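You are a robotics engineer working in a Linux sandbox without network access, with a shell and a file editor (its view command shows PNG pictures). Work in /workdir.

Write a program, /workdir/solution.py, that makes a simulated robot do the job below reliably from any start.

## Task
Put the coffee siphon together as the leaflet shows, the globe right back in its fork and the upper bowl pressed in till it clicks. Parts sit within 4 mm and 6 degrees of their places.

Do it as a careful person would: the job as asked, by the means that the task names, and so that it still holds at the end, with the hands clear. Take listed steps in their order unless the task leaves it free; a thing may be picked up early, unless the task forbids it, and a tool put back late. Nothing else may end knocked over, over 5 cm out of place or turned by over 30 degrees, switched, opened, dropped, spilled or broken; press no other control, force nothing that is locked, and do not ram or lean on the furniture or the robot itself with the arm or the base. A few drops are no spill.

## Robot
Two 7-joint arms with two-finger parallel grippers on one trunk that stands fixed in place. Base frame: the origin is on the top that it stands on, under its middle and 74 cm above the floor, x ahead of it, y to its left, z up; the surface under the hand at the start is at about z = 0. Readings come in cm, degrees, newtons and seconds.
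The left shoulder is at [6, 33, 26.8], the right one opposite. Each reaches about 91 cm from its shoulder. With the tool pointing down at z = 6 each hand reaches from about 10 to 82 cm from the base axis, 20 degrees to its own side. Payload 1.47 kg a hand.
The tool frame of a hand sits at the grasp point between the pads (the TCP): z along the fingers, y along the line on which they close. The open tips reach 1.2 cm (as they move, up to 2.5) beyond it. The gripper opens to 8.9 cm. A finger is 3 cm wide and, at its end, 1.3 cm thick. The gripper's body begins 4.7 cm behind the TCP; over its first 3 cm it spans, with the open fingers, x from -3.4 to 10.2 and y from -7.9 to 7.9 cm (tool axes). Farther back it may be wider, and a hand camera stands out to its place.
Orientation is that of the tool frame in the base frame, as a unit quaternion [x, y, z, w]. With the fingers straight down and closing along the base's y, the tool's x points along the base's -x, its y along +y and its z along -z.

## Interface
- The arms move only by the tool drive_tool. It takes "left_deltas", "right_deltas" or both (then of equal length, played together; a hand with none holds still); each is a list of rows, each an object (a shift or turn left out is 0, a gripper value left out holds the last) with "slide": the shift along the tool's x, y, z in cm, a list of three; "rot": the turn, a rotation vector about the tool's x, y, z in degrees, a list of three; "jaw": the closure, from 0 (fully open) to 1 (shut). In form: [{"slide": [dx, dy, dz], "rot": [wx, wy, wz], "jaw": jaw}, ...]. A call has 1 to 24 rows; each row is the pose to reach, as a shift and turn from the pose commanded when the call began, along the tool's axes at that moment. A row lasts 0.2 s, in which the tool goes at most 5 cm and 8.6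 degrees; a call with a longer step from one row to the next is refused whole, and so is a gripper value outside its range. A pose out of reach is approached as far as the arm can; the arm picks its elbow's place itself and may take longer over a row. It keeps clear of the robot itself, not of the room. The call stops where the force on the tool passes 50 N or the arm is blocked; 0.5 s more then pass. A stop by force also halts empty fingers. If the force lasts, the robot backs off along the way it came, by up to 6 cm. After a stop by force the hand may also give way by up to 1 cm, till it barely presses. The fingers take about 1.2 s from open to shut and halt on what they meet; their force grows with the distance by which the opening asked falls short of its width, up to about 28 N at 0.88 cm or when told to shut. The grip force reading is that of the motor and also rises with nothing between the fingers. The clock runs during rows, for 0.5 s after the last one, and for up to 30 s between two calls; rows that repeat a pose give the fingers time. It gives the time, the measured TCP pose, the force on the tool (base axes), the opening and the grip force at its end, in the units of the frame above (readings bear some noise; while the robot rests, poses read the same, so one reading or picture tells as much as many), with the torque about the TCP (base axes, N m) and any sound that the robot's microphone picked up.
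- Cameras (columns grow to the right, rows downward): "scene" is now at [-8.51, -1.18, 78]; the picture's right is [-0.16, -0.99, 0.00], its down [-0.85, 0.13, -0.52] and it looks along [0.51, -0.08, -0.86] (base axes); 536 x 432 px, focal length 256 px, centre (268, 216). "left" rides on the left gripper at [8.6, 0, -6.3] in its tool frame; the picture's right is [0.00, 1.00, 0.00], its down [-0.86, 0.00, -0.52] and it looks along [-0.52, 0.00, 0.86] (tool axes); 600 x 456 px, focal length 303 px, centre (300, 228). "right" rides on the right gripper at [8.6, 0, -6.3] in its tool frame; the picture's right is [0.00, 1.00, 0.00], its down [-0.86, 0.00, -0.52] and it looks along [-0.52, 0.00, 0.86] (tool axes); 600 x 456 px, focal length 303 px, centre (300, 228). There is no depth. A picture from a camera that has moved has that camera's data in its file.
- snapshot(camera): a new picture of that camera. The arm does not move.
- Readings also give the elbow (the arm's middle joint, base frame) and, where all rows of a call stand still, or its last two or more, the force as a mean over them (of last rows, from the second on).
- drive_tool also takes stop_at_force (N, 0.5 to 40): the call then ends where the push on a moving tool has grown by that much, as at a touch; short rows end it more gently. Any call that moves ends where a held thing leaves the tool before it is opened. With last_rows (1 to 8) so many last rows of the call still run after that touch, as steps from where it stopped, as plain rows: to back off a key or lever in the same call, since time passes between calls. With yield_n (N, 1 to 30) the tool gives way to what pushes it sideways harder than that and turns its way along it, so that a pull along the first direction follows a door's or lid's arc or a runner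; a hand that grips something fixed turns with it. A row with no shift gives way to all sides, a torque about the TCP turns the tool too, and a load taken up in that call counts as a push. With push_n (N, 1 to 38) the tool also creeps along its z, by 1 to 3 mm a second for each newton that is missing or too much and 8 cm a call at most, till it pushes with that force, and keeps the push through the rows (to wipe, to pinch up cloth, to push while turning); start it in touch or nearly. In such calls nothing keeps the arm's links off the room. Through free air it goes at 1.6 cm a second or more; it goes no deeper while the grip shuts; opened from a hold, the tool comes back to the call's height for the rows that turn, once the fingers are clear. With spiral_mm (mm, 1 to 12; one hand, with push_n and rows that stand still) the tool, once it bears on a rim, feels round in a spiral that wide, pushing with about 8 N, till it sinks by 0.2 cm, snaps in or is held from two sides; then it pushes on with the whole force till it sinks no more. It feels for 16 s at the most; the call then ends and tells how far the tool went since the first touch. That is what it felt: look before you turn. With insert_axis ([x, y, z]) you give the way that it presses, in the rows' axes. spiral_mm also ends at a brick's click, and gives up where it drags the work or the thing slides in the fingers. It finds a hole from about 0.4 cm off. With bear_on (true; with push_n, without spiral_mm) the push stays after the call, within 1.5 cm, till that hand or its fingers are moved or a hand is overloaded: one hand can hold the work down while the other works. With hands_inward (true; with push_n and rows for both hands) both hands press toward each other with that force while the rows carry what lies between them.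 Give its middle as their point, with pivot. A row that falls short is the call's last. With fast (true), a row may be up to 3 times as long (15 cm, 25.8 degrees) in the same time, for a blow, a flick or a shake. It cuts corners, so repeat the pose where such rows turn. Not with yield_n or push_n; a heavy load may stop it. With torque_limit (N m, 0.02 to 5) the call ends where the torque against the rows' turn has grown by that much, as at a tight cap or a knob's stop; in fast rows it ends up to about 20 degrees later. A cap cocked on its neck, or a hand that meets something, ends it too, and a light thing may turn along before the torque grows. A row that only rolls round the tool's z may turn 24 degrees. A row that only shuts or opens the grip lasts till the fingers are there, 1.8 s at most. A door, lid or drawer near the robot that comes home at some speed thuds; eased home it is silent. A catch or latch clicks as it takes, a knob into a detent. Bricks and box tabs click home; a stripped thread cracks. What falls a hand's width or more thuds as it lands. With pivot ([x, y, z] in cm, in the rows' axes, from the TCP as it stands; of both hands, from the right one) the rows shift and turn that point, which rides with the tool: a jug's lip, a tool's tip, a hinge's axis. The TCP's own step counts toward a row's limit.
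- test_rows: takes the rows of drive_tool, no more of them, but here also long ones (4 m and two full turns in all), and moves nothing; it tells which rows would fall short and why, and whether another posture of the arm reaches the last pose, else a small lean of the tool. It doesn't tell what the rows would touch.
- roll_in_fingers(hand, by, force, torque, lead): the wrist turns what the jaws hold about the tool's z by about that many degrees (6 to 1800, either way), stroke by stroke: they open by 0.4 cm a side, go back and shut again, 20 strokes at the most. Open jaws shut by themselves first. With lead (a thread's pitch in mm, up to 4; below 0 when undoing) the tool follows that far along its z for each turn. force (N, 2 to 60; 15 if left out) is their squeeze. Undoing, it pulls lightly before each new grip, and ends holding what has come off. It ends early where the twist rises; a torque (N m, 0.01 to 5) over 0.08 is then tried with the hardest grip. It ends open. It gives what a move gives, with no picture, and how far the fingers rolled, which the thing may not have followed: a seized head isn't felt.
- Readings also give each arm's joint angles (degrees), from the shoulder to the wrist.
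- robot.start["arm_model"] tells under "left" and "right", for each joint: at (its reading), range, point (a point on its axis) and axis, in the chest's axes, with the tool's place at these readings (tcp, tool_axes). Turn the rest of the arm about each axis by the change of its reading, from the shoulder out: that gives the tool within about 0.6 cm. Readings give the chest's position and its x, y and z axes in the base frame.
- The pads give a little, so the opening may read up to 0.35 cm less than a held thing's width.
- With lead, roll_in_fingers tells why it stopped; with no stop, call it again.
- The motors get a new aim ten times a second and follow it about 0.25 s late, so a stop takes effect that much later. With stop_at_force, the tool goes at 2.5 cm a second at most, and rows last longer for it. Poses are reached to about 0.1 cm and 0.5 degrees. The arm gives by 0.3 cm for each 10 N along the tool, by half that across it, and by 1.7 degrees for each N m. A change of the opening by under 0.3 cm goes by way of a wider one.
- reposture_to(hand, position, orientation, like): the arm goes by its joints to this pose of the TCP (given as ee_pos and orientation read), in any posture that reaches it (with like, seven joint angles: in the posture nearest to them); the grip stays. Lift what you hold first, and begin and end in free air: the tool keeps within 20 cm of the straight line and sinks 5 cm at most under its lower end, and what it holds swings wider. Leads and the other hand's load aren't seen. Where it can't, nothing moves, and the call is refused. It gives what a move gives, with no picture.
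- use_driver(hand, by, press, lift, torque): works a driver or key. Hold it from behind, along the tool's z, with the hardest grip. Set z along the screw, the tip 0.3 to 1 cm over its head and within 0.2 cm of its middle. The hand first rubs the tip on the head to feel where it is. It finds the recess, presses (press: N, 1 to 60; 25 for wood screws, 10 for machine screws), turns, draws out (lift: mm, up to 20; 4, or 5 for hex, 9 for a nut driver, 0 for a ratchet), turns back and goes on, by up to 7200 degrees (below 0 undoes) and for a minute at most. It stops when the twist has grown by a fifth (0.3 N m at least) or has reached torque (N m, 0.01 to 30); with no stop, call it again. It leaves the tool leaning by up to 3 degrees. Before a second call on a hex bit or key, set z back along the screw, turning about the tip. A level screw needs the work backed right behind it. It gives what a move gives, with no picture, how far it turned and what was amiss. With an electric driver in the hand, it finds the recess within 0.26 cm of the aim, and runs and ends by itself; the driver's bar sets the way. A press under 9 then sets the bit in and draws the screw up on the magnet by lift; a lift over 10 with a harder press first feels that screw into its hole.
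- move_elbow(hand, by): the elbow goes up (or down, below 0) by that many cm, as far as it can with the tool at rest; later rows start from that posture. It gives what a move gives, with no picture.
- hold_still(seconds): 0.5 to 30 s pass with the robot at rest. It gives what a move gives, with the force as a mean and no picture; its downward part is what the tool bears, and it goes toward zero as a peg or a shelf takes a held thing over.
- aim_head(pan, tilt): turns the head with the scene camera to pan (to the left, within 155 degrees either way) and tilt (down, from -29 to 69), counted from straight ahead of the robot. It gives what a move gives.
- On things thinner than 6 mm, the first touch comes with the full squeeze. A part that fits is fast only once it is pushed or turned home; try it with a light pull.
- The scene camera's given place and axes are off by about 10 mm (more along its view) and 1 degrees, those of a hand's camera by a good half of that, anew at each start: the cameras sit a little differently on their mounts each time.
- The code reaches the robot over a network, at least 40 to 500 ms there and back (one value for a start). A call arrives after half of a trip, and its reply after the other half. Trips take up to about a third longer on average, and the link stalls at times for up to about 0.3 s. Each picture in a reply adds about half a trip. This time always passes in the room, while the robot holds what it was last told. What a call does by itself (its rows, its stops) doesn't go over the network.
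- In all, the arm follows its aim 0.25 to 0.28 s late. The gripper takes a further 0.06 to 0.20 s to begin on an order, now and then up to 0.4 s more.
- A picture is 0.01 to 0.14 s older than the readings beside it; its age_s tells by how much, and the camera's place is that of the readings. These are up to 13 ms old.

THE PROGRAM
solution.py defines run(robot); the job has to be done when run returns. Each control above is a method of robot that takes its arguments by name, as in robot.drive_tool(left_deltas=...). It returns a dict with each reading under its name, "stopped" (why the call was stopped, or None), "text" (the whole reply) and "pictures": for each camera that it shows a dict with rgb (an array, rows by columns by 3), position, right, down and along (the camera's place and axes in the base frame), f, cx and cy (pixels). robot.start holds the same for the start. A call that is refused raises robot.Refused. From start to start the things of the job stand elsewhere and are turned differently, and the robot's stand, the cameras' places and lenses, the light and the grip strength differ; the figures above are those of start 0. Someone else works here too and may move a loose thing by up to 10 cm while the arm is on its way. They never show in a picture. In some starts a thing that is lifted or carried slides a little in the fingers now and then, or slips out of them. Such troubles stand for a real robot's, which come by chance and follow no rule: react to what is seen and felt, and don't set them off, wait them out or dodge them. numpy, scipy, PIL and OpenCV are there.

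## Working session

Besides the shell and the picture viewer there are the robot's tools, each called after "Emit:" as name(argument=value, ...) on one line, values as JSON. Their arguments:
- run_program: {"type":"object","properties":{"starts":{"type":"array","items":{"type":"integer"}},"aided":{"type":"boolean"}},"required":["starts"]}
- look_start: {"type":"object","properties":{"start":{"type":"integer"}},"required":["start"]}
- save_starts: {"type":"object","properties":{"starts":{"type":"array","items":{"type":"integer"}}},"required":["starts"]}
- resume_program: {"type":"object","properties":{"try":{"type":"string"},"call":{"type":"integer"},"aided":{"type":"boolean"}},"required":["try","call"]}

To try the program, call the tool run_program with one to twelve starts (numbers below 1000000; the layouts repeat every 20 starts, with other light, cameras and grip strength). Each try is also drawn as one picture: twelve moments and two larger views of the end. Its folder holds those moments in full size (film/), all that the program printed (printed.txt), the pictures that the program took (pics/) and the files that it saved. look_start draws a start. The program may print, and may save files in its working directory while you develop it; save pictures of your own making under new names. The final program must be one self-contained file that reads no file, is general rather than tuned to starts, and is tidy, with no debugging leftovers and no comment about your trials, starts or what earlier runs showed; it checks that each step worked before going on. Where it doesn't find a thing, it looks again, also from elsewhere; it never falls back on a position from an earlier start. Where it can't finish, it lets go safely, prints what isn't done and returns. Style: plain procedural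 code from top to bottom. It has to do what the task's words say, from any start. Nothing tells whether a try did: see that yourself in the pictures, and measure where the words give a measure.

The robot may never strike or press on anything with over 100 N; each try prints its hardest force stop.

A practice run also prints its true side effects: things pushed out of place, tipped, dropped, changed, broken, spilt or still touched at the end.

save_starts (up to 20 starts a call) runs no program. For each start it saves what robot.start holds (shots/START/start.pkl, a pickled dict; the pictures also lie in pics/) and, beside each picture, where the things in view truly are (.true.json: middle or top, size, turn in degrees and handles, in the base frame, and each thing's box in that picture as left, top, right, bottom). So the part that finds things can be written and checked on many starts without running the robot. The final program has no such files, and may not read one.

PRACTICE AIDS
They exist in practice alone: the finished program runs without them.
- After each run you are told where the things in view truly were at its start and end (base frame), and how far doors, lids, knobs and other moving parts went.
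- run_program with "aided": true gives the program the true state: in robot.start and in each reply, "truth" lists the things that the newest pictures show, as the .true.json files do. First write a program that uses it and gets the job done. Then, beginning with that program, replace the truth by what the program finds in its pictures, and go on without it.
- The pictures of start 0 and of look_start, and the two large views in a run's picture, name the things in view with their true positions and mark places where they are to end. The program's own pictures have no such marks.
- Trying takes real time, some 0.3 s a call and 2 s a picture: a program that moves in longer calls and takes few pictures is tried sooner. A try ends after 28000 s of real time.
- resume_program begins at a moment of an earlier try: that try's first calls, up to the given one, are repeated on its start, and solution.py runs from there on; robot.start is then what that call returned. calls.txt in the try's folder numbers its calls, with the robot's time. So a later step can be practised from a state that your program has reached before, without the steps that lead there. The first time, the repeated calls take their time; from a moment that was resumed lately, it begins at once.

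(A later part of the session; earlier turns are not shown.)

```bash
cd /workdir && sed -n 1,14p runs/033_start164/log.txt | cut -c1-700; echo ------; sed -n 1,26p runs/033_start179/log.txt | cut -c1-500; echo -----; sed -n 52,72p runs/033_start175/log.txt | cut -c1-400; echo ----; sed -n 22,50p runs/033_start166/log.txt | cut -c1-400
```

```text
[37 t76 p9] survey [] stand[ 34.6 -15.    8.8]@0 rest[28.   2.7  5.2]@0 leaflet[ 45.9 -57.1  13.3]@0 burner[ 64.6 -27.1   2.3]@0 lid[50.2 -5.5  1.5]@0 globe[ 56.1 -16.8   5.6]@0 bowl[22.7 -6.   2.5]@80 rod[26.4  7.  12. ]@0 real 108
[37 t76 p9] INSTALL burner real 108
[37 t76 p9]  take burner right cost 6.4 tilt 42 w 7.5
[43 t96 p11]   confirm burner:0.84/97 globe:0.64/62 [-0.09 -0.13 -0.  ] err[-0.1  -0.21 -0.  ] tilt 0.0/0
[46 t99 p12]   confirm burner:0.89/92 globe:0.60/69 [ 0.01  0.02 -0.  ] err[-0.09 -0.19 -0.  ] tilt 0.0/0
[49 t108 p12]   lifted w4.87 g26.4 F[0.8, 0.4, -0.3] M[-0.04, 0.0, -0.03] z11.59
[53 t117 p13]   brought 1.6 270.0 w4.87 g26.1 F[-0.4, 1.1, -0.5] M[-0.03, 0.03, 0.03] z10.04
[67 t151 p17]     drive_tool left w8.89 g0.0 F[1.2, 0.1, 0.2] M[0.0, 0.09, 0.0] z21.44 stopped in row 7 (left hand): the arm was blocked (arm near the other arm); the commanded  ['left hand out of reach, approached as far as the arm can: row 6 (row 6: the arm would meet the other arm; short by 1.1 cm and 0.0 degrees)', 'stops so far: 1']
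[68 t153 p17]     hold_still right w4.87 g25.3 F[-0.1, 0.8, -0.2] M[0.03, -0.03, 0.01] z10.03 None ['stops so far: 1']
[68 t153 p17] ## Trouble: the left arm stopped: stopped in row 7 (left hand): the arm was blocked (arm near the other arm); the commanded pose is now the measured one.
[69 t156 p17]     drive_tool left w8.89 g0.1 F[0.5, 1.9, 0.4] M[0.0, 0.02, -0.05] z27.62 None ['stops so far: 1']
[70 t158 p17]     drive_tool left w8.89 g0.2 F[-0.6, 0.3, 0.6] M[0.0, 0.04, 0.01] z34.26 None ['stops so far: 1']
[71 t161 p17]     drive_tool right w4.87 g25.6 F[-0.3, -0.1, -1.6] M[0.02, 0.04, 0.0] z15.94 None ['stops so far: 1']
[72 t163 p17]     drive_tool right w4.87 g26.1 F[0.5, 0.8, -0.9] M[-0.01, -0.04, 0.02] z33.86 None ['stops so far: 1']
------
[37 t74 p9] survey [] stand[ 44.2 -15.3   8.9]@0 rest[28.3  5.1  5.2]@0 leaflet[ 48.6 -60.7  13.3]@0 burner[57.1 -1.9  2.3]@0 lid[31.3 19.6  1.5]@0 globe[ 55.5 -26.7   5.6]@0 bowl[37.9 -0.   2.5]@79 rod[25.9  8.9 12. ]@0 real 102
[37 t74 p9] INSTALL burner real 102
[37 t74 p9]  aside ('burner', 'burner', inf) False
[37 t74 p9]  aside ('bowl', 'burner', inf) False
[37 t74 p9]  take globe right cost 7.5 tilt -0 w 7.5
[43 t113 p11]   confirm globe:0.61/150 [-0.08  0.12  0.  ] err[-0.1   0.03 -0.01] tilt 0.0/0
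[46 t116 p12]   confirm globe:0.60/154 [-0.    0.01  0.  ] err[-0.11  0.04 -0.01] tilt 0.0/0
[49 t125 p12]   lifted w4.98 g27.5 F[0.3, -0.4, -1.0] M[0.04, 0.02, -0.02] z20.08
[56 t145 p13]   brought 0.2 [ 30.   -33.    -0.02] w4.92 g26.3 F[0.7, -0.6, -1.3] M[-0.02, -0.03, 0.03] z21.13
[58 t151 p13]     drive_tool right w4.92 g26.0 F[-0.6, -0.3, 0.5] M[0.01, 0.02, 0.03] z12.24 stopped in row 6 (right hand): the force on the tool changed by as much as was asked; the  []
[66 t176 p14]  aside ('globe', 'burner', inf) True
[66 t176 p14]  take burner right cost 5.1 tilt -66 w 7.5
[71 t187 p15]     drive_tool right w7.48 g0.2 F[-0.4, -0.4, 0.5] M[0.01, 0.05, 0.01] z5.94 None ['the right forearm leant on something, up to 18 N']
[73 t188 p16]   confirm burner:0.82/117 [0.04 0.05 0.  ] err[ 0.1  -0.04  0.  ] tilt 0.0/0
[76 t192 p17]   confirm burner:0.85/119 [0.   0.02 0.  ] err[ 0.11 -0.01  0.  ] tilt 0.0/0
[79 t200 p17]   lifted w4.86 g26.5 F[0.5, -0.1, -1.5] M[-0.01, 0.0, 0.03] z11.13
[82 t208 p18]     drive_tool right w0.01 g22.9 F[-0.4, -0.6, 0.5] M[0.03, 0.02, 0.0] z9.75 stopped in row 21 (right hand): the held thing left the tool; the commanded pose is now th ['heard: thud']
[83 t210 p18] ## Trouble: the burner is no longer in the fingers.
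[120 t289 p27]   recognise stand True 1 stand:0.75/2204
[120 t289 p27]   recognise rest True 1 rest:0.65/1674
[120 t289 p27]   recognise leaflet True 1 leaflet:0.55/1650
[120 t289 p27]   recognise lid True 1 lid:0.81/265
[120 t289 p27]   recognise bowl True 1 bowl:0.56/466
[120 t289 p27]   recognise rod True 1 rod:0.59/239
[120 t289 p27]   recognise burner True 7 burner:0.75/301
[120 t289 p27]   recognise globe True 7 globe:0.29/341
-----
[268 t588 p66]   measure True 2 globe:0.66/208 stand:0.74/908 slid [-0.07 -0.01  0.03 -0.64] host [-0.02  0.02  0.01] err[-0.05  0.11  0.11] tilt 0.6/1
[273 t594 p66]     drive_tool right w4.97 g26.8 F[-0.9, -0.3, -0.1] M[0.0, 0.04, -0.02] z18.85 stopped in row 3 (right hand): the force on the tool changed by as much as was asked; the  []
[274 t596 p66]   insert True w4.97 g26.5 F[-0.2, 0.8, 0.2] M[0.02, -0.01, 0.0] z18.85 off [ 0.01 -0.04  0.02 -0.05 -0.  ]
[280 t604 p68]   in_place globe True 2 globe:0.73/244 [0.04 0.12 0.01] 0.5 err[-0.11  0.15  0.08] tilt 0.5/0
[288 t622 p70] INSTALL bowl real 667
[288 t622 p70]  take bowl left cost 11.6 tilt 105 w 5.7
[296 t645 p72]   confirm bowl:0.64/150 rod:0.00/0 [ 0.03  0.03 -0.15] err[-0.07 -0.09 -0.07] tilt 77.2/77
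[299 t649 p73]   confirm bowl:0.71/152 rod:0.00/0 [ 0.14  0.08 -0.06] err[ 0.07 -0.01 -0.12] tilt 76.5/77
[302 t659 p73]   lifted w3.05 g27.6 F[-0.2, -0.3, -0.6] M[-0.02, -0.01, -0.01] z11.62
[305 t664 p74]     drive_tool left w3.05 g27.4 F[0.2, -0.1, -0.1] M[-0.03, 0.02, 0.0] z15.16 None ['left hand out of reach, approached as far as the arm can: row 2 (row 2: the arm would meet the other arm; short by 3.4 cm and 2.0 degrees)']
[314 t695 p75]   brought 1.0 [ 54.   -20.43   0.56] w3.05 g27.5 F[0.4, 0.3, 0.4] M[0.08, -0.01, 0.02] z12.58
[316 t701 p75]     drive_tool left w3.05 g27.9 F[-0.3, -0.6, 0.0] M[-0.01, 0.03, 0.01] z3.72 stopped in row 6 (left hand): the force on the tool changed by as much as was asked; the c []
[323 t719 p76]  aside ('bowl', 'bowl', inf) True
[323 t719 p76]  take bowl right cost 3.0 tilt 75 w 8.4
[330 t734 p78]    confirm raised bowl:0.25/102
[330 t734 p78] ## Trouble: the bowl is not where it was.
[374 t834 p89]   recognise stand True 1 stand:0.75/2482
[374 t834 p89]   recognise rest True 1 rest:0.72/2209
[374 t834 p89]   recognise leaflet True 1 leaflet:0.62/2265
[374 t834 p89]   in_place burner True 11 burner:0.63/448 [ 0.05 -0.11 -0.03] 1.6 err[-0.05 -0.07  0.03] tilt 1.6/0
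[374 t834 p89]   in_place globe True 11 globe:0.79/735 [ 0.08  0.01 -0.05] 0.1 err[-0.02 -0.04  0.02] tilt 0.1/0
----
[119 t250 p35]   measure True 2 burner:0.82/98 stand:0.67/589 slid [ 0.   -0.    0.03 -0.04] host [ 0.05 -0.04 -0.02] err[-0.08 -0.01 -0.1 ] tilt 6.1/6
[124 t256 p35]     drive_tool right w4.78 g20.0 F[-0.7, 0.0, -0.2] M[-0.04, -0.01, -0.01] z5.76 stopped in row 7 (right hand): the force on the tool changed by as much as was asked; the  []
[125 t258 p35]   insert True w4.78 g20.2 F[-2.0, 0.5, 0.7] M[0.03, 0.01, -0.02] z5.77 off [-0.04 -0.04  0.01  0.06  0.06]
[131 t266 p37]   in_place burner True 2 burner:0.81/98 [-0.03 -0.06  0.01] 0.8 err[ 0.01  0.   -0.05] tilt 0.8/0
[139 t285 p39] INSTALL globe real 374
[139 t285 p39]  take globe right cost 4.4 tilt -0 w 7.5
[145 t295 p41]   confirm globe:0.75/152 [ 0.01  0.01 -0.  ] err[-0.02  0.02 -0.01] tilt 0.0/0
[148 t299 p42]   confirm globe:0.77/156 [-0.01  0.02 -0.  ] err[-0.02  0.04 -0.01] tilt 0.0/0
[151 t308 p42]   lifted w5.0 g21.8 F[0.9, 0.7, -0.8] M[-0.01, 0.0, -0.01] z19.98
[154 t313 p43]   brought 0.0 30 w5.0 g21.7 F[0.2, -0.7, -1.5] M[0.01, 0.01, -0.02] z22.77
[171 t347 p48]   measure True 3 globe:0.72/287 stand:0.72/1174 slid [ 0.    0.08  0.1  -0.54] host [ 0.01 -0.    0.1 ] err[ 0.05 -0.03  0.08] tilt 0.2/0
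[179 t366 p50]   brought 0.0 90 w4.94 g21.1 F[-0.1, -0.5, -0.5] M[0.02, 0.0, 0.0] z22.76
[194 t398 p55]   measure True 3 globe:0.65/269 stand:0.75/1213 slid [-0.11  0.07 -0.19  1.45] host [-0.01  0.04 -0.02] err[-0.05  0.07 -0.08] tilt 1.2/2
[202 t421 p57]   brought 0.0 150 w4.94 g21.1 F[0.7, 0.5, -1.8] M[0.01, -0.01, -0.04] z22.92
[215 t440 p62]   measure True 3 globe:0.70/252 stand:0.76/931 slid [-0.07  0.03  0.05  1.22] host [-0.04 -0.01 -0.04] err[-0.07 -0.06  0.02] tilt 0.8/1
[222 t456 p64]   brought 0.0 180 w4.94 g20.9 F[1.1, 0.8, -1.3] M[0.01, 0.0, 0.01] z22.82
[238 t487 p69]   measure True 3 globe:0.71/239 stand:0.77/1013 slid [ 0.01 -0.04  0.05 -1.08] host [0.01 0.02 0.06] err[-0.11  0.08  0.05] tilt 1.3/1
[243 t503 p70] ## Trouble: the globe does not go in.
[270 t555 p77]   recognise stand True 1 stand:0.80/1559
[270 t555 p77]   recognise rest True 1 rest:0.76/1140
[270 t555 p77]   recognise leaflet True 1 leaflet:0.66/1496
[270 t555 p77]   in_place burner True 7 burner:0.72/338 [ 0.04 -0.08 -0.04] 1.4 err[0.07 0.05 0.01] tilt 1.4/0
[270 t555 p77]   recognise lid True 1 lid:0.86/306
[270 t555 p77]   recognise bowl True 1 bowl:0.62/474
[270 t555 p77]   recognise rod True 1 rod:0.62/111
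[270 t555 p77] survey ['burner'] stand[ 14.5 -13.7   8.9]@0 rest[11.7  6.4  5.2]@0 leaflet[ 41.2 -53.3  13.3]@0 lid[26.2 10.4  1.6]@0 bowl[38.3 -0.7  2.7]@80 rod[ 8.6  9.6 12. ]@0 burner[ 16.3 -14.5   3.7]@0 globe[ 24.1 -17.7  27.7]@2 real 705
[276 t568 p78]   brought 0.0 90 w4.89 g19.6 F[0.4, -0.6, -0.8] M[-0.01, 0.01, 0.04] z22.83
[292 t595 p83]   measure True 3 globe:0.69/291 stand:0.77/1302 slid [ 0.08  0.   -0.3  -2.23] host [ 0.02 -0.03 -0.03] err[-0.02  0.01 -0.02] tilt 2.1/2
[302 t609 p85]   measure True 2 globe:0.72/202 stand:0.75/898 slid [-0.03 -0.   -0.06  0.25] host [-0.04 -0.   -0.02] err[ 0.04 -0.08 -0.06] tilt 0.3/1
```

```bash
cd /workdir && cat src/c_robot.py
```

```text
# ---------------------------------------------------------------- the robot's body

OPEN = 8.9
ELBOW_RANGE = (20, 165)

# The robot keeps its elbows up: it does not take a posture in which one hangs lower than this.
MOST_SAG = 6

# How far an arm that travels keeps from the things if it can, and at the least.
WIDE_BERTH, LEAST_BERTH = 5.0, 2.5


def tip_depth(width):
    """How far the fingertips reach beyond the TCP at this opening."""
    return np.sqrt(5.5 ** 2 - (width / 2 - 0.9) ** 2) - 3.0


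def box_balls(x0, x1, y0, y1, z0, z1, gap=1.3):
    """Balls (x, y, z, radius) that fill a box, with bare points along its edges."""
    low, high = np.minimum([x0, y0, z0], [x1, y1, z1]), np.maximum([x0, y0, z0], [x1, y1, z1])
    r = (high - low).min() / 2
    core = np.meshgrid(*[np.linspace(a + r, b - r, int(np.ceil((b - a - 2 * r) / (1.3 * r) - 1e-6)) + 1)
                         for a, b in zip(low, high)])
    grid = np.stack(np.meshgrid(*[np.linspace(a, b, int(np.ceil((b - a) / gap)) + 1)
                                  for a, b in zip(low, high)]), -1).reshape(-1, 3)
    rim = grid[(np.isclose(grid, low) | np.isclose(grid, high)).sum(1) >= 2]
    return np.r_[np.stack([*core, 0 * core[0] + r], -1).reshape(-1, 4), np.c_[rim, np.zeros(len(rim))]]


def finger_balls(width):
    y, z = width / 2, tip_depth(width)
    one = np.r_[box_balls(-1.55, 1.55, y, y + 1.3, z - 4.3, z, 1.1),
                [[0, y + 1.1, z - 5, 1.2], [0, y + 1.9, z - 6.1, 1.3]]]
    return np.r_[one, one * [1, -1, 1, 1]]


PALM = np.r_[
    box_balls(-2.7, 2.7, -4.9, 4.9, -10.1, -4.7, 2.5),
    [[0, y, z, 3.5] for y in (-1.8, 0, 1.8) for z in (-10, -12.3)],
    [[0, 0, z, 3.9] for z in (-15, -17.5, -20)],
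    [[0, s * y, z, 0.9] for s in (-1, 1) for y, z in ((6.2, -4.6), (6.9, -5.5), (7.5, -6.6), (6.2, -7.3))],
    box_balls(-5.9, -3.4, -1.7, 1.7, -11.8, -8, 2),
    box_balls(7.2, 10.4, -1.5, 1.5, -9, -5.8, 1.7),
    [[x, 0, z, 0.8] for x, z in ((4, -11.6), (5.2, -10.8), (6.4, -10))],
]


def hand_balls(width):
    return np.r_[finger_balls(width), PALM]


def thing_balls(name):
    """Bare points on the surface of a thing that is carried."""
    points = SHAPES[name]["edges"][:, 0]
    _, keep = np.unique(np.round(points / 1.2), axis=0, return_index=True)
    return np.c_[points[keep], np.zeros(len(keep))]


def moved(T, balls):
    points = apply(T, balls[:, :3])
    return np.concatenate([points, np.broadcast_to(balls[:, 3:], points.shape[:-1] + (1,))], -1)


def arm_model(given, chest):
    """An arm's model in the base frame, with each joint's turn as three matrices: 1, sine and 1 - cosine."""
    points, axes = np.array(given["point"]) + chest, unit(given["axis"])
    K = np.zeros((7, 4, 4))
    K[:, :3, :3] = np.cross(np.eye(3), axes[:, None])
    K[:, :3, 3] = np.cross(points, axes)
    tool = shift(*(given["tcp"] + chest))
    tool[:3, :3] = Rotation.from_matrix(np.array(given["tool_axes"]).T).as_matrix()
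    limits = np.array(given["range"], float) + [4, -4]
    limits[3] = ELBOW_RANGE
    return {"at": np.array(given["at"]), "K": K, "tool": tool, "limits": limits.T,
            "lines": np.stack([np.c_[points, np.ones(7)], np.c_[axes, np.zeros(7)]], 2)}


def chain(hand, q):
    """Tool poses, joint points and joint axes for a stack of postures."""
    model = state["arms"][hand]
    a = np.radians(np.atleast_2d(q) - model["at"])[..., None, None]
    frames = np.eye(4) + np.sin(a) * model["K"] + (1 - np.cos(a)) * (model["K"] @ model["K"])
    for i in range(1, 7):
        frames[:, i] = frames[:, i - 1] @ frames[:, i]
    lines = frames @ model["lines"]
    return frames[:, 6] @ model["tool"], lines[..., :3, 0], lines[..., :3, 1]


def arm_balls(T, points, axes):
    """Balls round the upper arm (the first 7), the elbow and forearm (10) and the wrist (the last 6)."""
    shoulder, top, elbow, wrist, flange = (points[:, i] for i in (1, 2, 3, 4, 6))
    upper, fore = top - shoulder, axes[:, 4] * np.sign(np.sum(axes[:, 4] * (elbow - wrist), 1))[:, None]
    bow = axes[:, 5] * np.sign(shoulder[:, 1:2])
    knee, head = (wrist + 22 * fore + elbow) / 2, flange - 9.7 * T[:, :3, 2]
    balls = [(shoulder + f * upper + s * 6 * axes[:, 1], 5.8) for f in (0.1, 0.3) for s in (-1, 1)]
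    balls += [(shoulder + f * upper, 6.5) for f in (0.5, 0.7, 0.9)]
    balls += [(p + s * 5 * axes[:, 3], 5.3) for p in (elbow, knee) for s in (-1, 1)]
    balls += [(wrist + d * fore + s * bow, r) for d, s, r in (
        (24, 0, 6), (19, 1, 5), (14.5, 3.3, 5), (10, 4.8, 4.8), (5, 5, 4.8), (7, 0, 4.5),
        (0, 4.6, 5.4), (0, -2.8, 5.3))]
    balls += [(p, 4.2) for p in (head, head - 2 * T[:, :3, 2], head + 3 * T[:, :3, 2], (head + wrist) / 2)]
    centres, radii = zip(*balls)
    return np.dstack([np.stack(centres, 1), np.tile(radii, (len(T), 1))])


def column_balls(hand):
    x, y, z = state["arms"][hand]["lines"][0, :3, 0]
    return np.array([[x, y, h, 6.3] for h in np.linspace(0, z, 7)])


MAST = np.array([[0, 0, 2, 5.8], [0, 0, 6, 5.5], [2.5, 0, 10, 3.2]]
                + [[-0.11 * z, 0, z, 3.0] for z in range(10, 72, 3)] + [[-8, 0, 78, 10]], float)
ROUGH_HAND = np.array([[0, -4, -1, 3.5], [0, 4, -1, 3.5], [0, -3.5, -6.5, 5], [0, 3.5, -6.5, 5],
                       [0, 0, -12, 6.3], [0, 0, -18, 4.5], [8.5, 0, -7.5, 3]])


def body_balls(hand):
    """One arm with its hand and column, as it stands now and in the postures that are booked for it."""
    frames = chain(hand, [joints(hand), *state["booked"].get(hand, [])])
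    return np.concatenate([*arm_balls(*frames), *moved(frames[0], ROUGH_HAND), column_balls(hand)])


def carried_balls(hand, width=None):
    """A hand, at this opening or as it is, with the part that it may hold, in the tool's frame."""
    balls = hand_balls(opening(hand) if width is None else width)
    if state["held"] and state["held"][0] == hand:
        _, name, hold = state["held"]
        return np.r_[balls, moved(inverse(hold), thing_balls(name))]
    return balls


def other(hand):
    return HANDS[hand == "left"]


def free_hands():
    return [hand for hand in HANDS if not (state["held"] and state["held"][0] == hand)]


def joints(hand):
    return np.array(state["reading"][hand + "_joint angles"], float)


def tool_pose(hand):
    T = shift(*state["reading"][hand + "_ee_pos"])
    T[:3, :3] = Rotation.from_quat(state["reading"][hand + "_orientation"]).as_matrix()
    return T


def opening(hand):
    return state["reading"][hand + "_gripper_width"]


def solve_arm(hand, poses, seeds, rounds=40):
    """Postures for a stack of tool poses, each from its seed, and which of them reach their pose."""
    q, (low, high) = np.array(seeds, float), state["arms"][hand]["limits"]
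    poses = np.broadcast_to(poses, (len(q), 4, 4))
    busy = np.arange(len(q))
    for _ in range(rounds):
        T, points, axes = chain(hand, q[busy])
        twist = Rotation.from_matrix(poses[busy, :3, :3] @ T[:, :3, :3].transpose(0, 2, 1)).as_rotvec()
        error = np.c_[poses[busy, :3, 3] - T[:, :3, 3], 20 * twist]
        J = np.concatenate([np.cross(axes, T[:, None, :3, 3] - points), 20 * axes], 2)
        step = np.degrees(J @ np.linalg.solve(J.transpose(0, 2, 1) @ J + 2 * np.eye(6), error[..., None]))[..., 0]
        step /= np.maximum(1, abs(step).max(1, keepdims=True) / 25)
        q[busy] = np.clip(q[busy] + step, low, high)
        busy = busy[np.linalg.norm(error, axis=1) > 0.05]
        if not len(busy):
            break
    return q, ~np.isin(np.arange(len(q)), busy)


def seed_postures(hand, poses, rng):
    """Random postures with the elbow up and the arm turned toward each pose."""
    n, (shoulder, axis) = len(poses), state["arms"][hand]["lines"][0, :3].T
    way = poses[:, :3, 3] - 20 * poses[:, :3, 2] - shoulder
    q = rng.uniform([-45, -40, -50, 50, -170, -40, -170], [45, 40, 50, 140, 170, 140, 170], (n, 7))
    q[:, 0] += np.degrees(np.arctan2(way[:, 1], way[:, 0])) * axis[2]
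    return np.clip(q, *state["arms"][hand]["limits"])


# ---------------------------------------------------------------- clearances

def world_gap(balls, things, reach=3.0):
    """Least gap of each set of balls to the things and the table."""
    flat = balls.reshape(-1, 4)
    gap = np.minimum(distance(things, flat[:, :3], reach + flat[:, 3]), flat[:, 2]) - flat[:, 3]
    return gap.reshape(balls.shape[:-1]).min(-1)


def balls_gap(a, b):
    """Least gap between two sets of balls, or between those of two stacks of sets."""
    p, q = a[..., :3], b[..., :3]
    squared = np.sum(p * p, -1)[..., None] + np.sum(q * q, -1)[..., None, :] - 2 * p @ np.swapaxes(q, -1, -2)
    return (np.sqrt(abs(squared)) - a[..., :, None, 3] - b[..., None, :, 3]).min((-1, -2))


def arm_gap(hand, q, things):
    """Least gap of each posture's links to the things, and of its links and hand to the robot."""
    frames = chain(hand, q)
    arm, rough = arm_balls(*frames), moved(frames[0], ROUGH_HAND)
    end = np.concatenate([arm[:, -6:], rough], 1)
    return np.min([world_gap(arm, things), balls_gap(arm, MAST),
                   balls_gap(rough, MAST) + 1,
                   balls_gap(np.concatenate([arm, rough], 1), body_balls(other(hand))) - 1,
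                   balls_gap(end, column_balls(hand)), balls_gap(end, arm[:, :7]) + 1,
                   balls_gap(rough, arm[:, :7]) - 3, balls_gap(rough, arm[:, 7:13]) + 2], 0)


def sag(points):
    """How far the elbow of each posture is below the highest place to which it could swing."""
    elbow, line = points[:, 3] - points[:, 1], unit(points[:, 4] - points[:, 1])
    out = elbow - line * np.sum(elbow * line, 1, keepdims=True)
    return np.linalg.norm(out, axis=1) * np.linalg.norm(line[:, :2], axis=1) - out[:, 2]


def follow(hand, q, path):
    """The postures along a stack of tool paths, from the first ones on, and which paths are kept to."""
    postures, good = [q], np.ones(len(q), bool)
    for k in range(1, path.shape[1]):
        q, reached = solve_arm(hand, path[:, k], q, 8)
        good &= reached & (abs(q - postures[-1]).max(1) < 22)
        postures.append(q)
    return np.stack(postures, 1), good


def rank_postures(hand, paths, things, near, tries=10):
    """Ways for the arm along tool paths of equal length: (cost, path's index, postures), the best first."""
    rng = np.random.default_rng(state["plans"])
    state["plans"] += 1
    index = np.repeat(np.arange(len(paths)), tries)
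    seeds = seed_postures(hand, paths[index, 0], rng)
    seeds[::tries] = near
    q, good = solve_arm(hand, paths[index, 0], seeds)
    if good.any():
        good[good] = arm_gap(hand, q[good], things) > 1
    if not good.any():
        return []
    q, kept = follow(hand, q[good], paths[index[good]])
    q, index = q[kept], index[good][kept]
    if not len(q):
        return []
    gap = arm_gap(hand, q.reshape(-1, 7), things).reshape(len(q), -1).min(1)
    low, high = state["arms"][hand]["limits"]
    slack = np.minimum(q - low, high - q).min((1, 2))
    bend = abs(q[:, :, 5]).min(1)
    hang = sag(chain(hand, q[:, 0])[1])
    cost = (np.maximum(4 - gap, 0) + np.maximum(20 - slack, 0) / 7 + np.maximum(20 - bend, 0) / 10
            + np.maximum(hang - 1.5, 0) / 2 + abs(q[:, 0] - near).sum(1) / 200)
    return [(cost[i], index[i], q[i]) for i in np.argsort(cost) if gap[i] > 1 and slack[i] > 1 and hang[i] < MOST_SAG]


def joint_route(hand, start, goal, things, load, attempts, margin):
    """A route in joint space on which the arm, with these balls at its tool, keeps a margin from the things; or None.

    Where the straight one is blocked, a tree is grown from each end in so many attempts.
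    """
    def room(q):
        tools, points, axes = chain(hand, q)
        balls, arm = moved(tools, load), arm_balls(tools, points, axes)
        return np.min([world_gap(np.hstack([balls, arm]), things, margin + 0.5) - margin,
                       arm_gap(hand, q, {}) - 2, MOST_SAG - sag(points), balls_gap(balls[:, ::6], arm[:, :7]) - 4,
                       balls_gap(balls[:, ::12], np.r_[MAST, column_balls(hand), body_balls(other(hand))]) - 1], 0)

    ends = np.array([start, goal])
    excused = np.maximum(-room(ends), 0) + 0.1

    def advance(a, b):
        """The last posture on the straight way from a to b before anything comes too near."""
        q = np.linspace(a, b, int(abs(b - a).max() / 2) + 2)
        excuse = (excused * np.clip(1.3 - abs(q[:, None] - ends).max(2) / 15, 0, 1)).max(1)
        for first in range(1, len(q), 12):
            blocked = np.flatnonzero(room(q[first:first + 12]) + excuse[first:first + 12] < 0)
            if len(blocked):
                return q[max(first + blocked[0] - 3, 0)]
        return b

    if advance(start, goal) is goal:
        return [start, goal]
    if not attempts:
        return None
    rng, lifts = np.random.default_rng(state["plans"]), np.repeat([10, 22], 2)
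    seeds = start + rng.uniform(0, 1, (attempts, 1)) * (goal - start) + rng.normal(0, 15, (attempts, 7))
    seeds[:4] = start, goal, start, goal
    poses = chain(hand, seeds)[0]
    poses[:4, 2, 3] += lifts
    poses[4:, :3, 3] += rng.uniform(0.2, 1, (attempts - 4, 1)) * (
        rng.uniform([20, -35, 25], [60, 35, 60], (attempts - 4, 3)) - poses[4:, :3, 3])
    trees = [[[start]], [[goal]]]
    for attempt, target in enumerate(solve_arm(hand, poses, seeds, 12)[0]):
        grown, fixed = trees[attempt % 2], trees[1 - attempt % 2]
        branch = min(grown, key=lambda b: np.linalg.norm(b[-1] - target))
        node = advance(branch[-1], target)
        if abs(node - branch[-1]).max() < 3:
            continue
        grown.append(branch + [node])
        branch = min(fixed, key=lambda b: np.linalg.norm(b[-1] - node))
        reached = advance(branch[-1], node)
        if reached is node:
            left = (grown[-1] + branch[::-1])[::-1 if attempt % 2 else 1]
            route = [left.pop(0)]
            while left:
                k = next(k for k in range(len(left))[::-1] if k == 0 or advance(route[-1], left[k]) is left[k])
                route, left = route + [left[k]], left[k + 1:]
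            return route
        fixed.append(branch + [reached])
    return None


def first_route(options, things):
    """Of (cost, hand, tool path, postures, opening), the best first, one that can be reached: (index, route)."""
    near_best = [k for k, option in enumerate(options[:10]) if option[0] < options[0][0] + 1]
    for k, attempts, margin in ([(k, 0, WIDE_BERTH) for k in near_best] + [(k, 30, WIDE_BERTH) for k in near_best[:2]]
                                + [(k, 0, LEAST_BERTH) for k in near_best]
                                + [(k, 60, LEAST_BERTH) for k in range(min(len(options), 8))]):
        _, hand, _, postures, width = options[k]
        route = joint_route(hand, joints(hand), postures[0], things, carried_balls(hand, width), attempts, margin)
        if route:
            return k, route
    return None, None
```

```bash
cd /workdir && cat src/h_steps.py
```

```text
# ---------------------------------------------------------------- the steps

AWKWARD = 11
MOST_TROUBLES, MOST_ALIKE = 16, 5
FIRM_PRESS, MOST_PRESS = 5, 18
CREPT = 0.16

# How much lower the rod goes from where the fingers are just over the bowl's rim: only their pads fit in.
PADS_IN_BOWL = 1.1

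# How far a part may sit off its known pose along and about the tool's axes; and its likely slides along x and z.
PLAY = np.array([0.4, 0.12, 0.4, 0.3, 3, 0.3])
SLIDES = ((0, 0), (0, 1), (1, 0.5), (-1, 0.5), (0, 1.8))

# The heights between which a part has to show as it is put in: on the part, and over its seat.
JOINT = {"burner": (0, 4), "globe": (6, 11), "bowl": (-2, 12), "rod": (-3, 10), "lid": (-3, 3)}
SOCKET = {"burner": (0, 4), "globe": (6, 11), "bowl": (-2, 9), "rod": (4, 13), "lid": (-3, 0)}


def confirm(picture, name):
    """Bring the poses of a part and of those round it up to date from a close picture."""
    near = [n for n in PARTS if n in state["things"] and n not in state["done"]
            and np.linalg.norm(centre_of(n, state["things"][n]) - centre_of(name, state["things"][name])) < 18]
    loose = {n: on_table(n, state["things"][n], 0.6) for n in near}
    things, support = fit([picture], state["things"], loose, CLOSE_REACHES)
    for n, (share, sought) in support.items():
        if share < (0.8 * ENOUGH[n] if n == name else 0.2) and sought > (15 if n == name else 80):
            state["doubted"].add(n)
            raise Trouble(f"the {n} is not where it was")
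        if share > ENOUGH[n] and sought > (15 if n == name else 60):
            state["things"][n] = things[n]


def take(name, plans):
    """Take a part by the first of the plans to whose start there is a free route, and lift it."""
    k = travel([(cost, hand, way[1], q, way[2]) for cost, hand, _, way, q in plans], surroundings())
    if k is None:
        raise Trouble(f"there is no way to take the {name}")
    _, hand, hold, (_, path, width), _ = plans[k]
    state["doubted"].add(name)
    state["failed"].append((name, hand, hold["width"]))
    on_part = inverse(state["things"][name]) @ path
    for k in (1, 2):
        confirm(look(hand), name)
        path = state["things"][name] @ on_part
        if world_gap(moved(path[:3], hand_balls(width)), surroundings(name)).min() < 0.05:
            raise Trouble(f"there is no room for the fingers at the {name}")
        if glide(hand, path[k], stop_at_force=6) and np.linalg.norm((tool_pose(hand) - path[2])[:3, 3]) > 0.25:
            raise Trouble(f"the hand met something on its way to the {name}")
    set_opening(hand, 0)
    if abs(opening(hand) - hold["width"]) > 0.45:
        set_opening(hand, width)
        raise Trouble(f"the fingers did not close on the {name} as they should")
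    state["taken from"], state["tries"] = state["things"][name], 0
    state["held"] = hand, name, hold_on(state["things"][name], tool_pose(hand))
    if glide(hand, *path[3:], stop_at_force=10):
        glide(hand, path[2], stop_at_force=4)
        let_go(path[0])
        raise Trouble(f"the {name} did not come clear")
    state["failed"].pop()


def let_go(away):
    """Open the fingers a little and draw the hand back to a pose."""
    (hand, name, _), state["held"] = state["held"], None
    state["doubted"].add(name)
    set_opening(hand, opening(hand) + 0.9)
    if glide(hand, away, stop_at_force=5):
        raise Trouble("the hand met something as it drew back")


def bring(ways):
    """Carry the held part to the start of the best of the ways. Returns that way and its postures."""
    hand, name, _ = state["held"]
    for _ in range(2):
        ranked = best_postures(hand, ways, surroundings(name))
        k = travel([(cost, hand, way[1], q, None) for cost, way, q in ranked], surroundings(name))
        if k is not None:
            _, way, planned = ranked[k]
            led = postures_along(hand, way[1])
            return way, planned if led is None else led
        withdraw(hand)
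    raise Trouble(f"there is no way to carry the {name} on")


def set_down(spots):
    """Set the held part down at one of the spots and leave it."""
    hand, name, hold = state["held"]
    (_, path, _), _ = bring(ways_to_set_down(name, hold, opening(hand), spots))
    if not glide(hand, shift(z=1) @ path[3], stop_at_force=4):
        glide(hand, shift(z=-1.5) @ path[3], step=0.25, stop_at_force=3)
    let_go(tool_pose(hand) @ inverse(path[3]) @ path[-1])
    park(hand)


def effort(name, mover, T):
    """The cost of putting a part in, were the mover at this pose, or gone."""
    things = state["things"]
    state["things"] = surroundings(mover) if T is None else {**things, mover: T}
    plans = plans_to_take(name, state["things"][name])
    state["things"] = things
    return plans[0][0] if plans else np.inf


def move_aside(mover, name, limit):
    """Move a part to a free spot, if the named part can then be put in for less than the limit."""
    T, spots = state["things"][mover], []
    if mover != name and effort(name, mover, None) >= limit:
        return False
    for spot in [spot for tilt in natural_tilts(mover) for spot in free_spots(mover, tilt, 5)]:
        there = settled(mover, spot)
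        if effort(name, mover, there) < limit and (mover == name or effort(mover, mover, there) < AWKWARD):
            spots.append(spot)
            plans = plans_to_take(mover, T, spots)
            if plans:
                take(mover, plans)
                set_down(spots)
                state["things"][mover] = settled(mover, state["things"][mover])
                return True
    return False


def as_held(pictures):
    """The pose of the held part that the pictures show best, however it may have slid or turned in the fingers."""
    hand, name, hold = state["held"]
    tool, best, least = tool_pose(hand), state["things"][name], ENOUGH[name]
    for angle, (x, z) in product(sorted(range(-96, 97, 12), key=abs), SLIDES):
        start = tool @ shift(x, 0, z) @ turn(y=angle) @ inverse(hold)
        if world_gap(moved(tool[None], PALM), {name: start})[0] < -0.5:
            continue
        things, support = fit(pictures, {**state["things"], name: start}, {name: (tool, PLAY * [4, 1, 4, 1, 4, 1])},
                              (16, 12, 8, 6, 4, 3, 2))
        share, sought = support[name]
        if share > least and sought > 25:
            best, least = things[name], share + 0.03
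            if share > ENOUGH[name] + 0.18:
                break
    return best


def measure(pictures, first):
    """Measure how the held part sits in the fingers, and where its host is. Tells whether it showed."""
    hand, name, _ = state["held"]
    host, T = HOST[name], state["things"][HOST[name]]
    sway = {"stand": (0.3, 0.3, 0.1, FIRM, FIRM, 1), "globe": (0.3, 0.3, 0.15, FIRM, FIRM, FIRM),
            "bowl": (0.2, 0.2, 0.15, 1, 1, FIRM)}[host]
    loose = {name: (tool_pose(hand), PLAY * (1 if first else 0.3)),
             host: (T @ shift(z=BOWL_SEAT * (host == "bowl")), np.array(sway) * (1 if first else 0.4))}
    start = as_held(pictures) if first else state["things"][name]
    things, support = fit(pictures, {**state["things"], name: start}, loose, CLOSE_REACHES)
    if first and support[host][0] < 0.85 * ENOUGH[host]:
        raise Trouble(f"the {host} is not where it was")
    if support[name][0] < ENOUGH[name] * (1 if first else 0.9) and (first or support[name][1] > 30):
        return False
    state["held"] = hand, name, hold_on(things[name], tool_pose(hand))
    state["things"].update(things)
    return True


def height_over(goal):
    return state["things"][state["held"][1]][2, 3] - goal[2, 3]


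def press_home(hand):
    """Press the held bowl down in small steps till it has clicked and sits firm, and ease off."""
    for _ in range(15):
        push = state["reading"][hand + "_force"][2]
        if push > (FIRM_PRESS if clicked() else MOST_PRESS) or glide(hand, shift(z=-0.12) @ state["aim"][hand]):
            break
    glide(hand, shift(z=tool_pose(hand)[2, 3] - state["aim"][hand][2, 3]) @ state["aim"][hand], step=0.3)
    return clicked()


def insert(spin):
    """Guide the held part from before its host to its place. Tells whether it got there."""
    hand, name, hold = state["held"]
    poses, state["sounds"] = way_in(name, hold, spin), []
    home_in(hand, poses[1] @ hold, stop_at_force=4)
    glide(hand, state["aim"][hand] @ inverse(tool_pose(hand)) @ poses[2] @ hold, step=0.6, stop_at_force=3)
    if np.linalg.norm((state["things"][name] - poses[2])[:3, 3]) > 0.35:
        return False
    if not measure([look(hand), look(other(hand))], first=False):
        return False
    hold = state["held"][2]
    poses = way_in(name, hold, spin)
    home_in(hand, poses[2] @ hold, stop_at_force=3)
    beyond = shift(z=-PADS_IN_BOWL if name == "rod" else -0.4)
    glide(hand, beyond @ state["aim"][hand] @ inverse(tool_pose(hand)) @ poses[3] @ hold, step=0.2, stop_at_force=3)
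    if name == "bowl":
        return height_over(poses[3]) < 1.2 and press_home(hand)
    return height_over(poses[3]) < 0.33


def put_in(name):
    """Put the held part in its place, watched by the other hand, and check it after letting go."""
    hand, seen_from = state["held"][0], []
    state["tries"] += 1
    for _ in range(4):
        (_, _, spin), postures = bring(own_side_first(hand, ways_to_put(name, state["held"][2], opening(hand))))
        state["booked"] = {hand: postures[[2, 4, 7, 10]]}
        marks = np.r_[axis_marks(state["things"][name], *JOINT[name]), axis_marks(seat(name), *SOCKET[name])]
        pictures = [look(hand)] + look_round(other(hand), marks, 2, seen_from)
        state["booked"] = {}
        ways = ways_to_put(name, state["held"][2], opening(hand), [spin]) if measure(pictures, first=True) else []
        path = ways[0][1] if best_postures(hand, ways, surroundings(name), 1) else None
        if path is not None and np.linalg.norm(to_twist(inverse(tool_pose(hand)) @ path[0]) * [5, 5, 5, 1, 1, 1]) < 22:
            glide(hand, path[0], stop_at_force=4)
            if insert(spin):
                break
            back = shift(*(tool_pose(hand) - path[7])[:2, 3] * (name in PARTS[2:])) @ path
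            glide(hand, shift(z=max(back[6, 2, 3] - tool_pose(hand)[2, 3], 0)) @ tool_pose(hand), back[2], back[0],
                  stop_at_force=10)
        park(other(hand))
    else:
        raise Trouble(f"the {name} does not go in")
    let_go(tool_pose(hand) @ inverse(path[7]) @ path[-1])
    pictures = [look(hand), look(other(hand))]
    if "globe" in state["done"]:
        follow_globe(pictures)
    if not in_place(pictures, name):
        pictures += look_round(other(hand), seat_marks(name), 2, seen_from)
        if not in_place(pictures, name):
            raise Trouble(f"the {name} does not sit in its place")
    state["done"].append(name)
    state["doubted"].discard(name)
    park(other(hand))
    park(hand)


def push_back():
    """Where the globe has crept forward in its fork, push it right back with shut fingertips."""
    for _ in range(2):
        if "globe" not in state["done"] or creep() < CREPT:
            return
        ways = ways_to_push()
        plans = sorted(((cost, hand, way[1], q) for hand in HANDS
                        for cost, way, q in best_postures(hand, ways, surroundings(), 4)[:4]), key=lambda plan: plan[0])
        k = travel([(cost, hand, path, q, 0) for cost, hand, path, q in plans], surroundings())
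        if k is None:
            return
        _, hand, path, _ = plans[k]
        if not glide(hand, path[2], stop_at_force=3):
            glide(hand, shift(*-(creep() + 0.4) * seat("globe")[:3, 0]) @ path[3], step=0.1, stop_at_force=2)
        glide(hand, path[2], path[0], stop_at_force=8)
        park(hand)
        follow_globe(look_closely(axis_marks(seat("globe"), 7, 11), 2))


def install(name):
    """Get a part from where it is to its place; if need be, it or a neighbour is moved aside first."""
    if name not in state["things"]:
        raise Trouble(f"the {name} is nowhere to be seen")
    plans = plans_to_take(name, state["things"][name])
    if not plans or plans[0][0] > AWKWARD:
        places = np.array([state["things"][name][:3, 3], seat(name)[:3, 3]])
        later = sorted((n for n in PARTS[PARTS.index(name) + 1:] if n in state["things"]),
                       key=lambda n: distance({n: state["things"][n]}, places, 99).min())
        if any(move_aside(mover, name, plans[0][0] - 3 if plans else np.inf) for mover in (name, *later)):
            plans = plans_to_take(name, state["things"][name])
    take(name, plans)
    put_in(name)


def clear_hands():
    """Take the hands out of the way; one that holds a part only rises."""
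    state["booked"] = {}
    for hand in HANDS:
        withdraw(hand)
    state["things"]["unseen"] = np.eye(4)
    for hand in free_hands():
        park(hand)


def lay_aside():
    """Set the held part down wherever there is room: as it rests by itself if that can be done."""
    _, name, hold = state["held"]
    state["things"].pop("unseen", None)
    hanging = angle_between(hold[:3, 2], -UP)
    set_down([state["taken from"]] * (name == "rod")
             + [spot for tilt in natural_tilts(name) + [hanging / 4, hanging] for spot in free_spots(name, tilt, 7)])


def take_stock():
    """Find out how things stand. A part in hand is kept if it is due and has been tried only once."""
    clear_hands()
    survey()
    if state["held"] and not (is_due(state["held"][1]) and state["tries"] == 1):
        lay_aside()
        survey()


def give_up():
    """Leave everything at rest, with the hands empty."""
    for _ in range(3):
        try:
            clear_hands()
            if state["held"]:
                lay_aside()
            return
        except Trouble as trouble:
            print(f"Trouble: {trouble}.")


def assemble():
    """Put in every part that is not in place yet, and make sure at the end that all of them still are."""
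    if state["held"]:
        put_in(state["held"][1])
    push_back()
    for name in PARTS:
        if name not in state["done"]:
            install(name)
            push_back()
    check_done(look_closely(axis_marks(state["things"]["stand"], 3, 30), 2, (42, 50)))
    if len(state["done"]) < len(PARTS):
        raise Trouble("a part has left its place")


def run(robot):
    start, troubles = robot.start, []
    state.update(robot=robot, reading=start, errors={camera: np.zeros(6) for camera in CAMERA_SLACK},
                 arms={hand: arm_model(start["arm_model"][hand], np.array(start["chest position"])) for hand in HANDS},
                 things={}, table=[], done=[], doubted=set(), missed=set(), held=None, booked={}, sounds=[], plans=0,
                 failed=[], troubles=troubles)
    state["aim"] = {hand: tool_pose(hand) for hand in HANDS}
    while len(troubles) < MOST_TROUBLES and not any(troubles.count(t) >= MOST_ALIKE for t in troubles):
        try:
            take_stock()
            assemble()
            break
        except Trouble as trouble:
            print(f"Trouble: {trouble}.")
            troubles.append(str(trouble))
    else:
        give_up()
    if len(state["done"]) < len(PARTS):
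        print("Not in place: " + ", ".join(name for name in PARTS if name not in state["done"]) + ".")
    elif creep() > 2 * CREPT:
        print("The globe is not right back in its fork.")
    else:
        print("The siphon is put together.")
```

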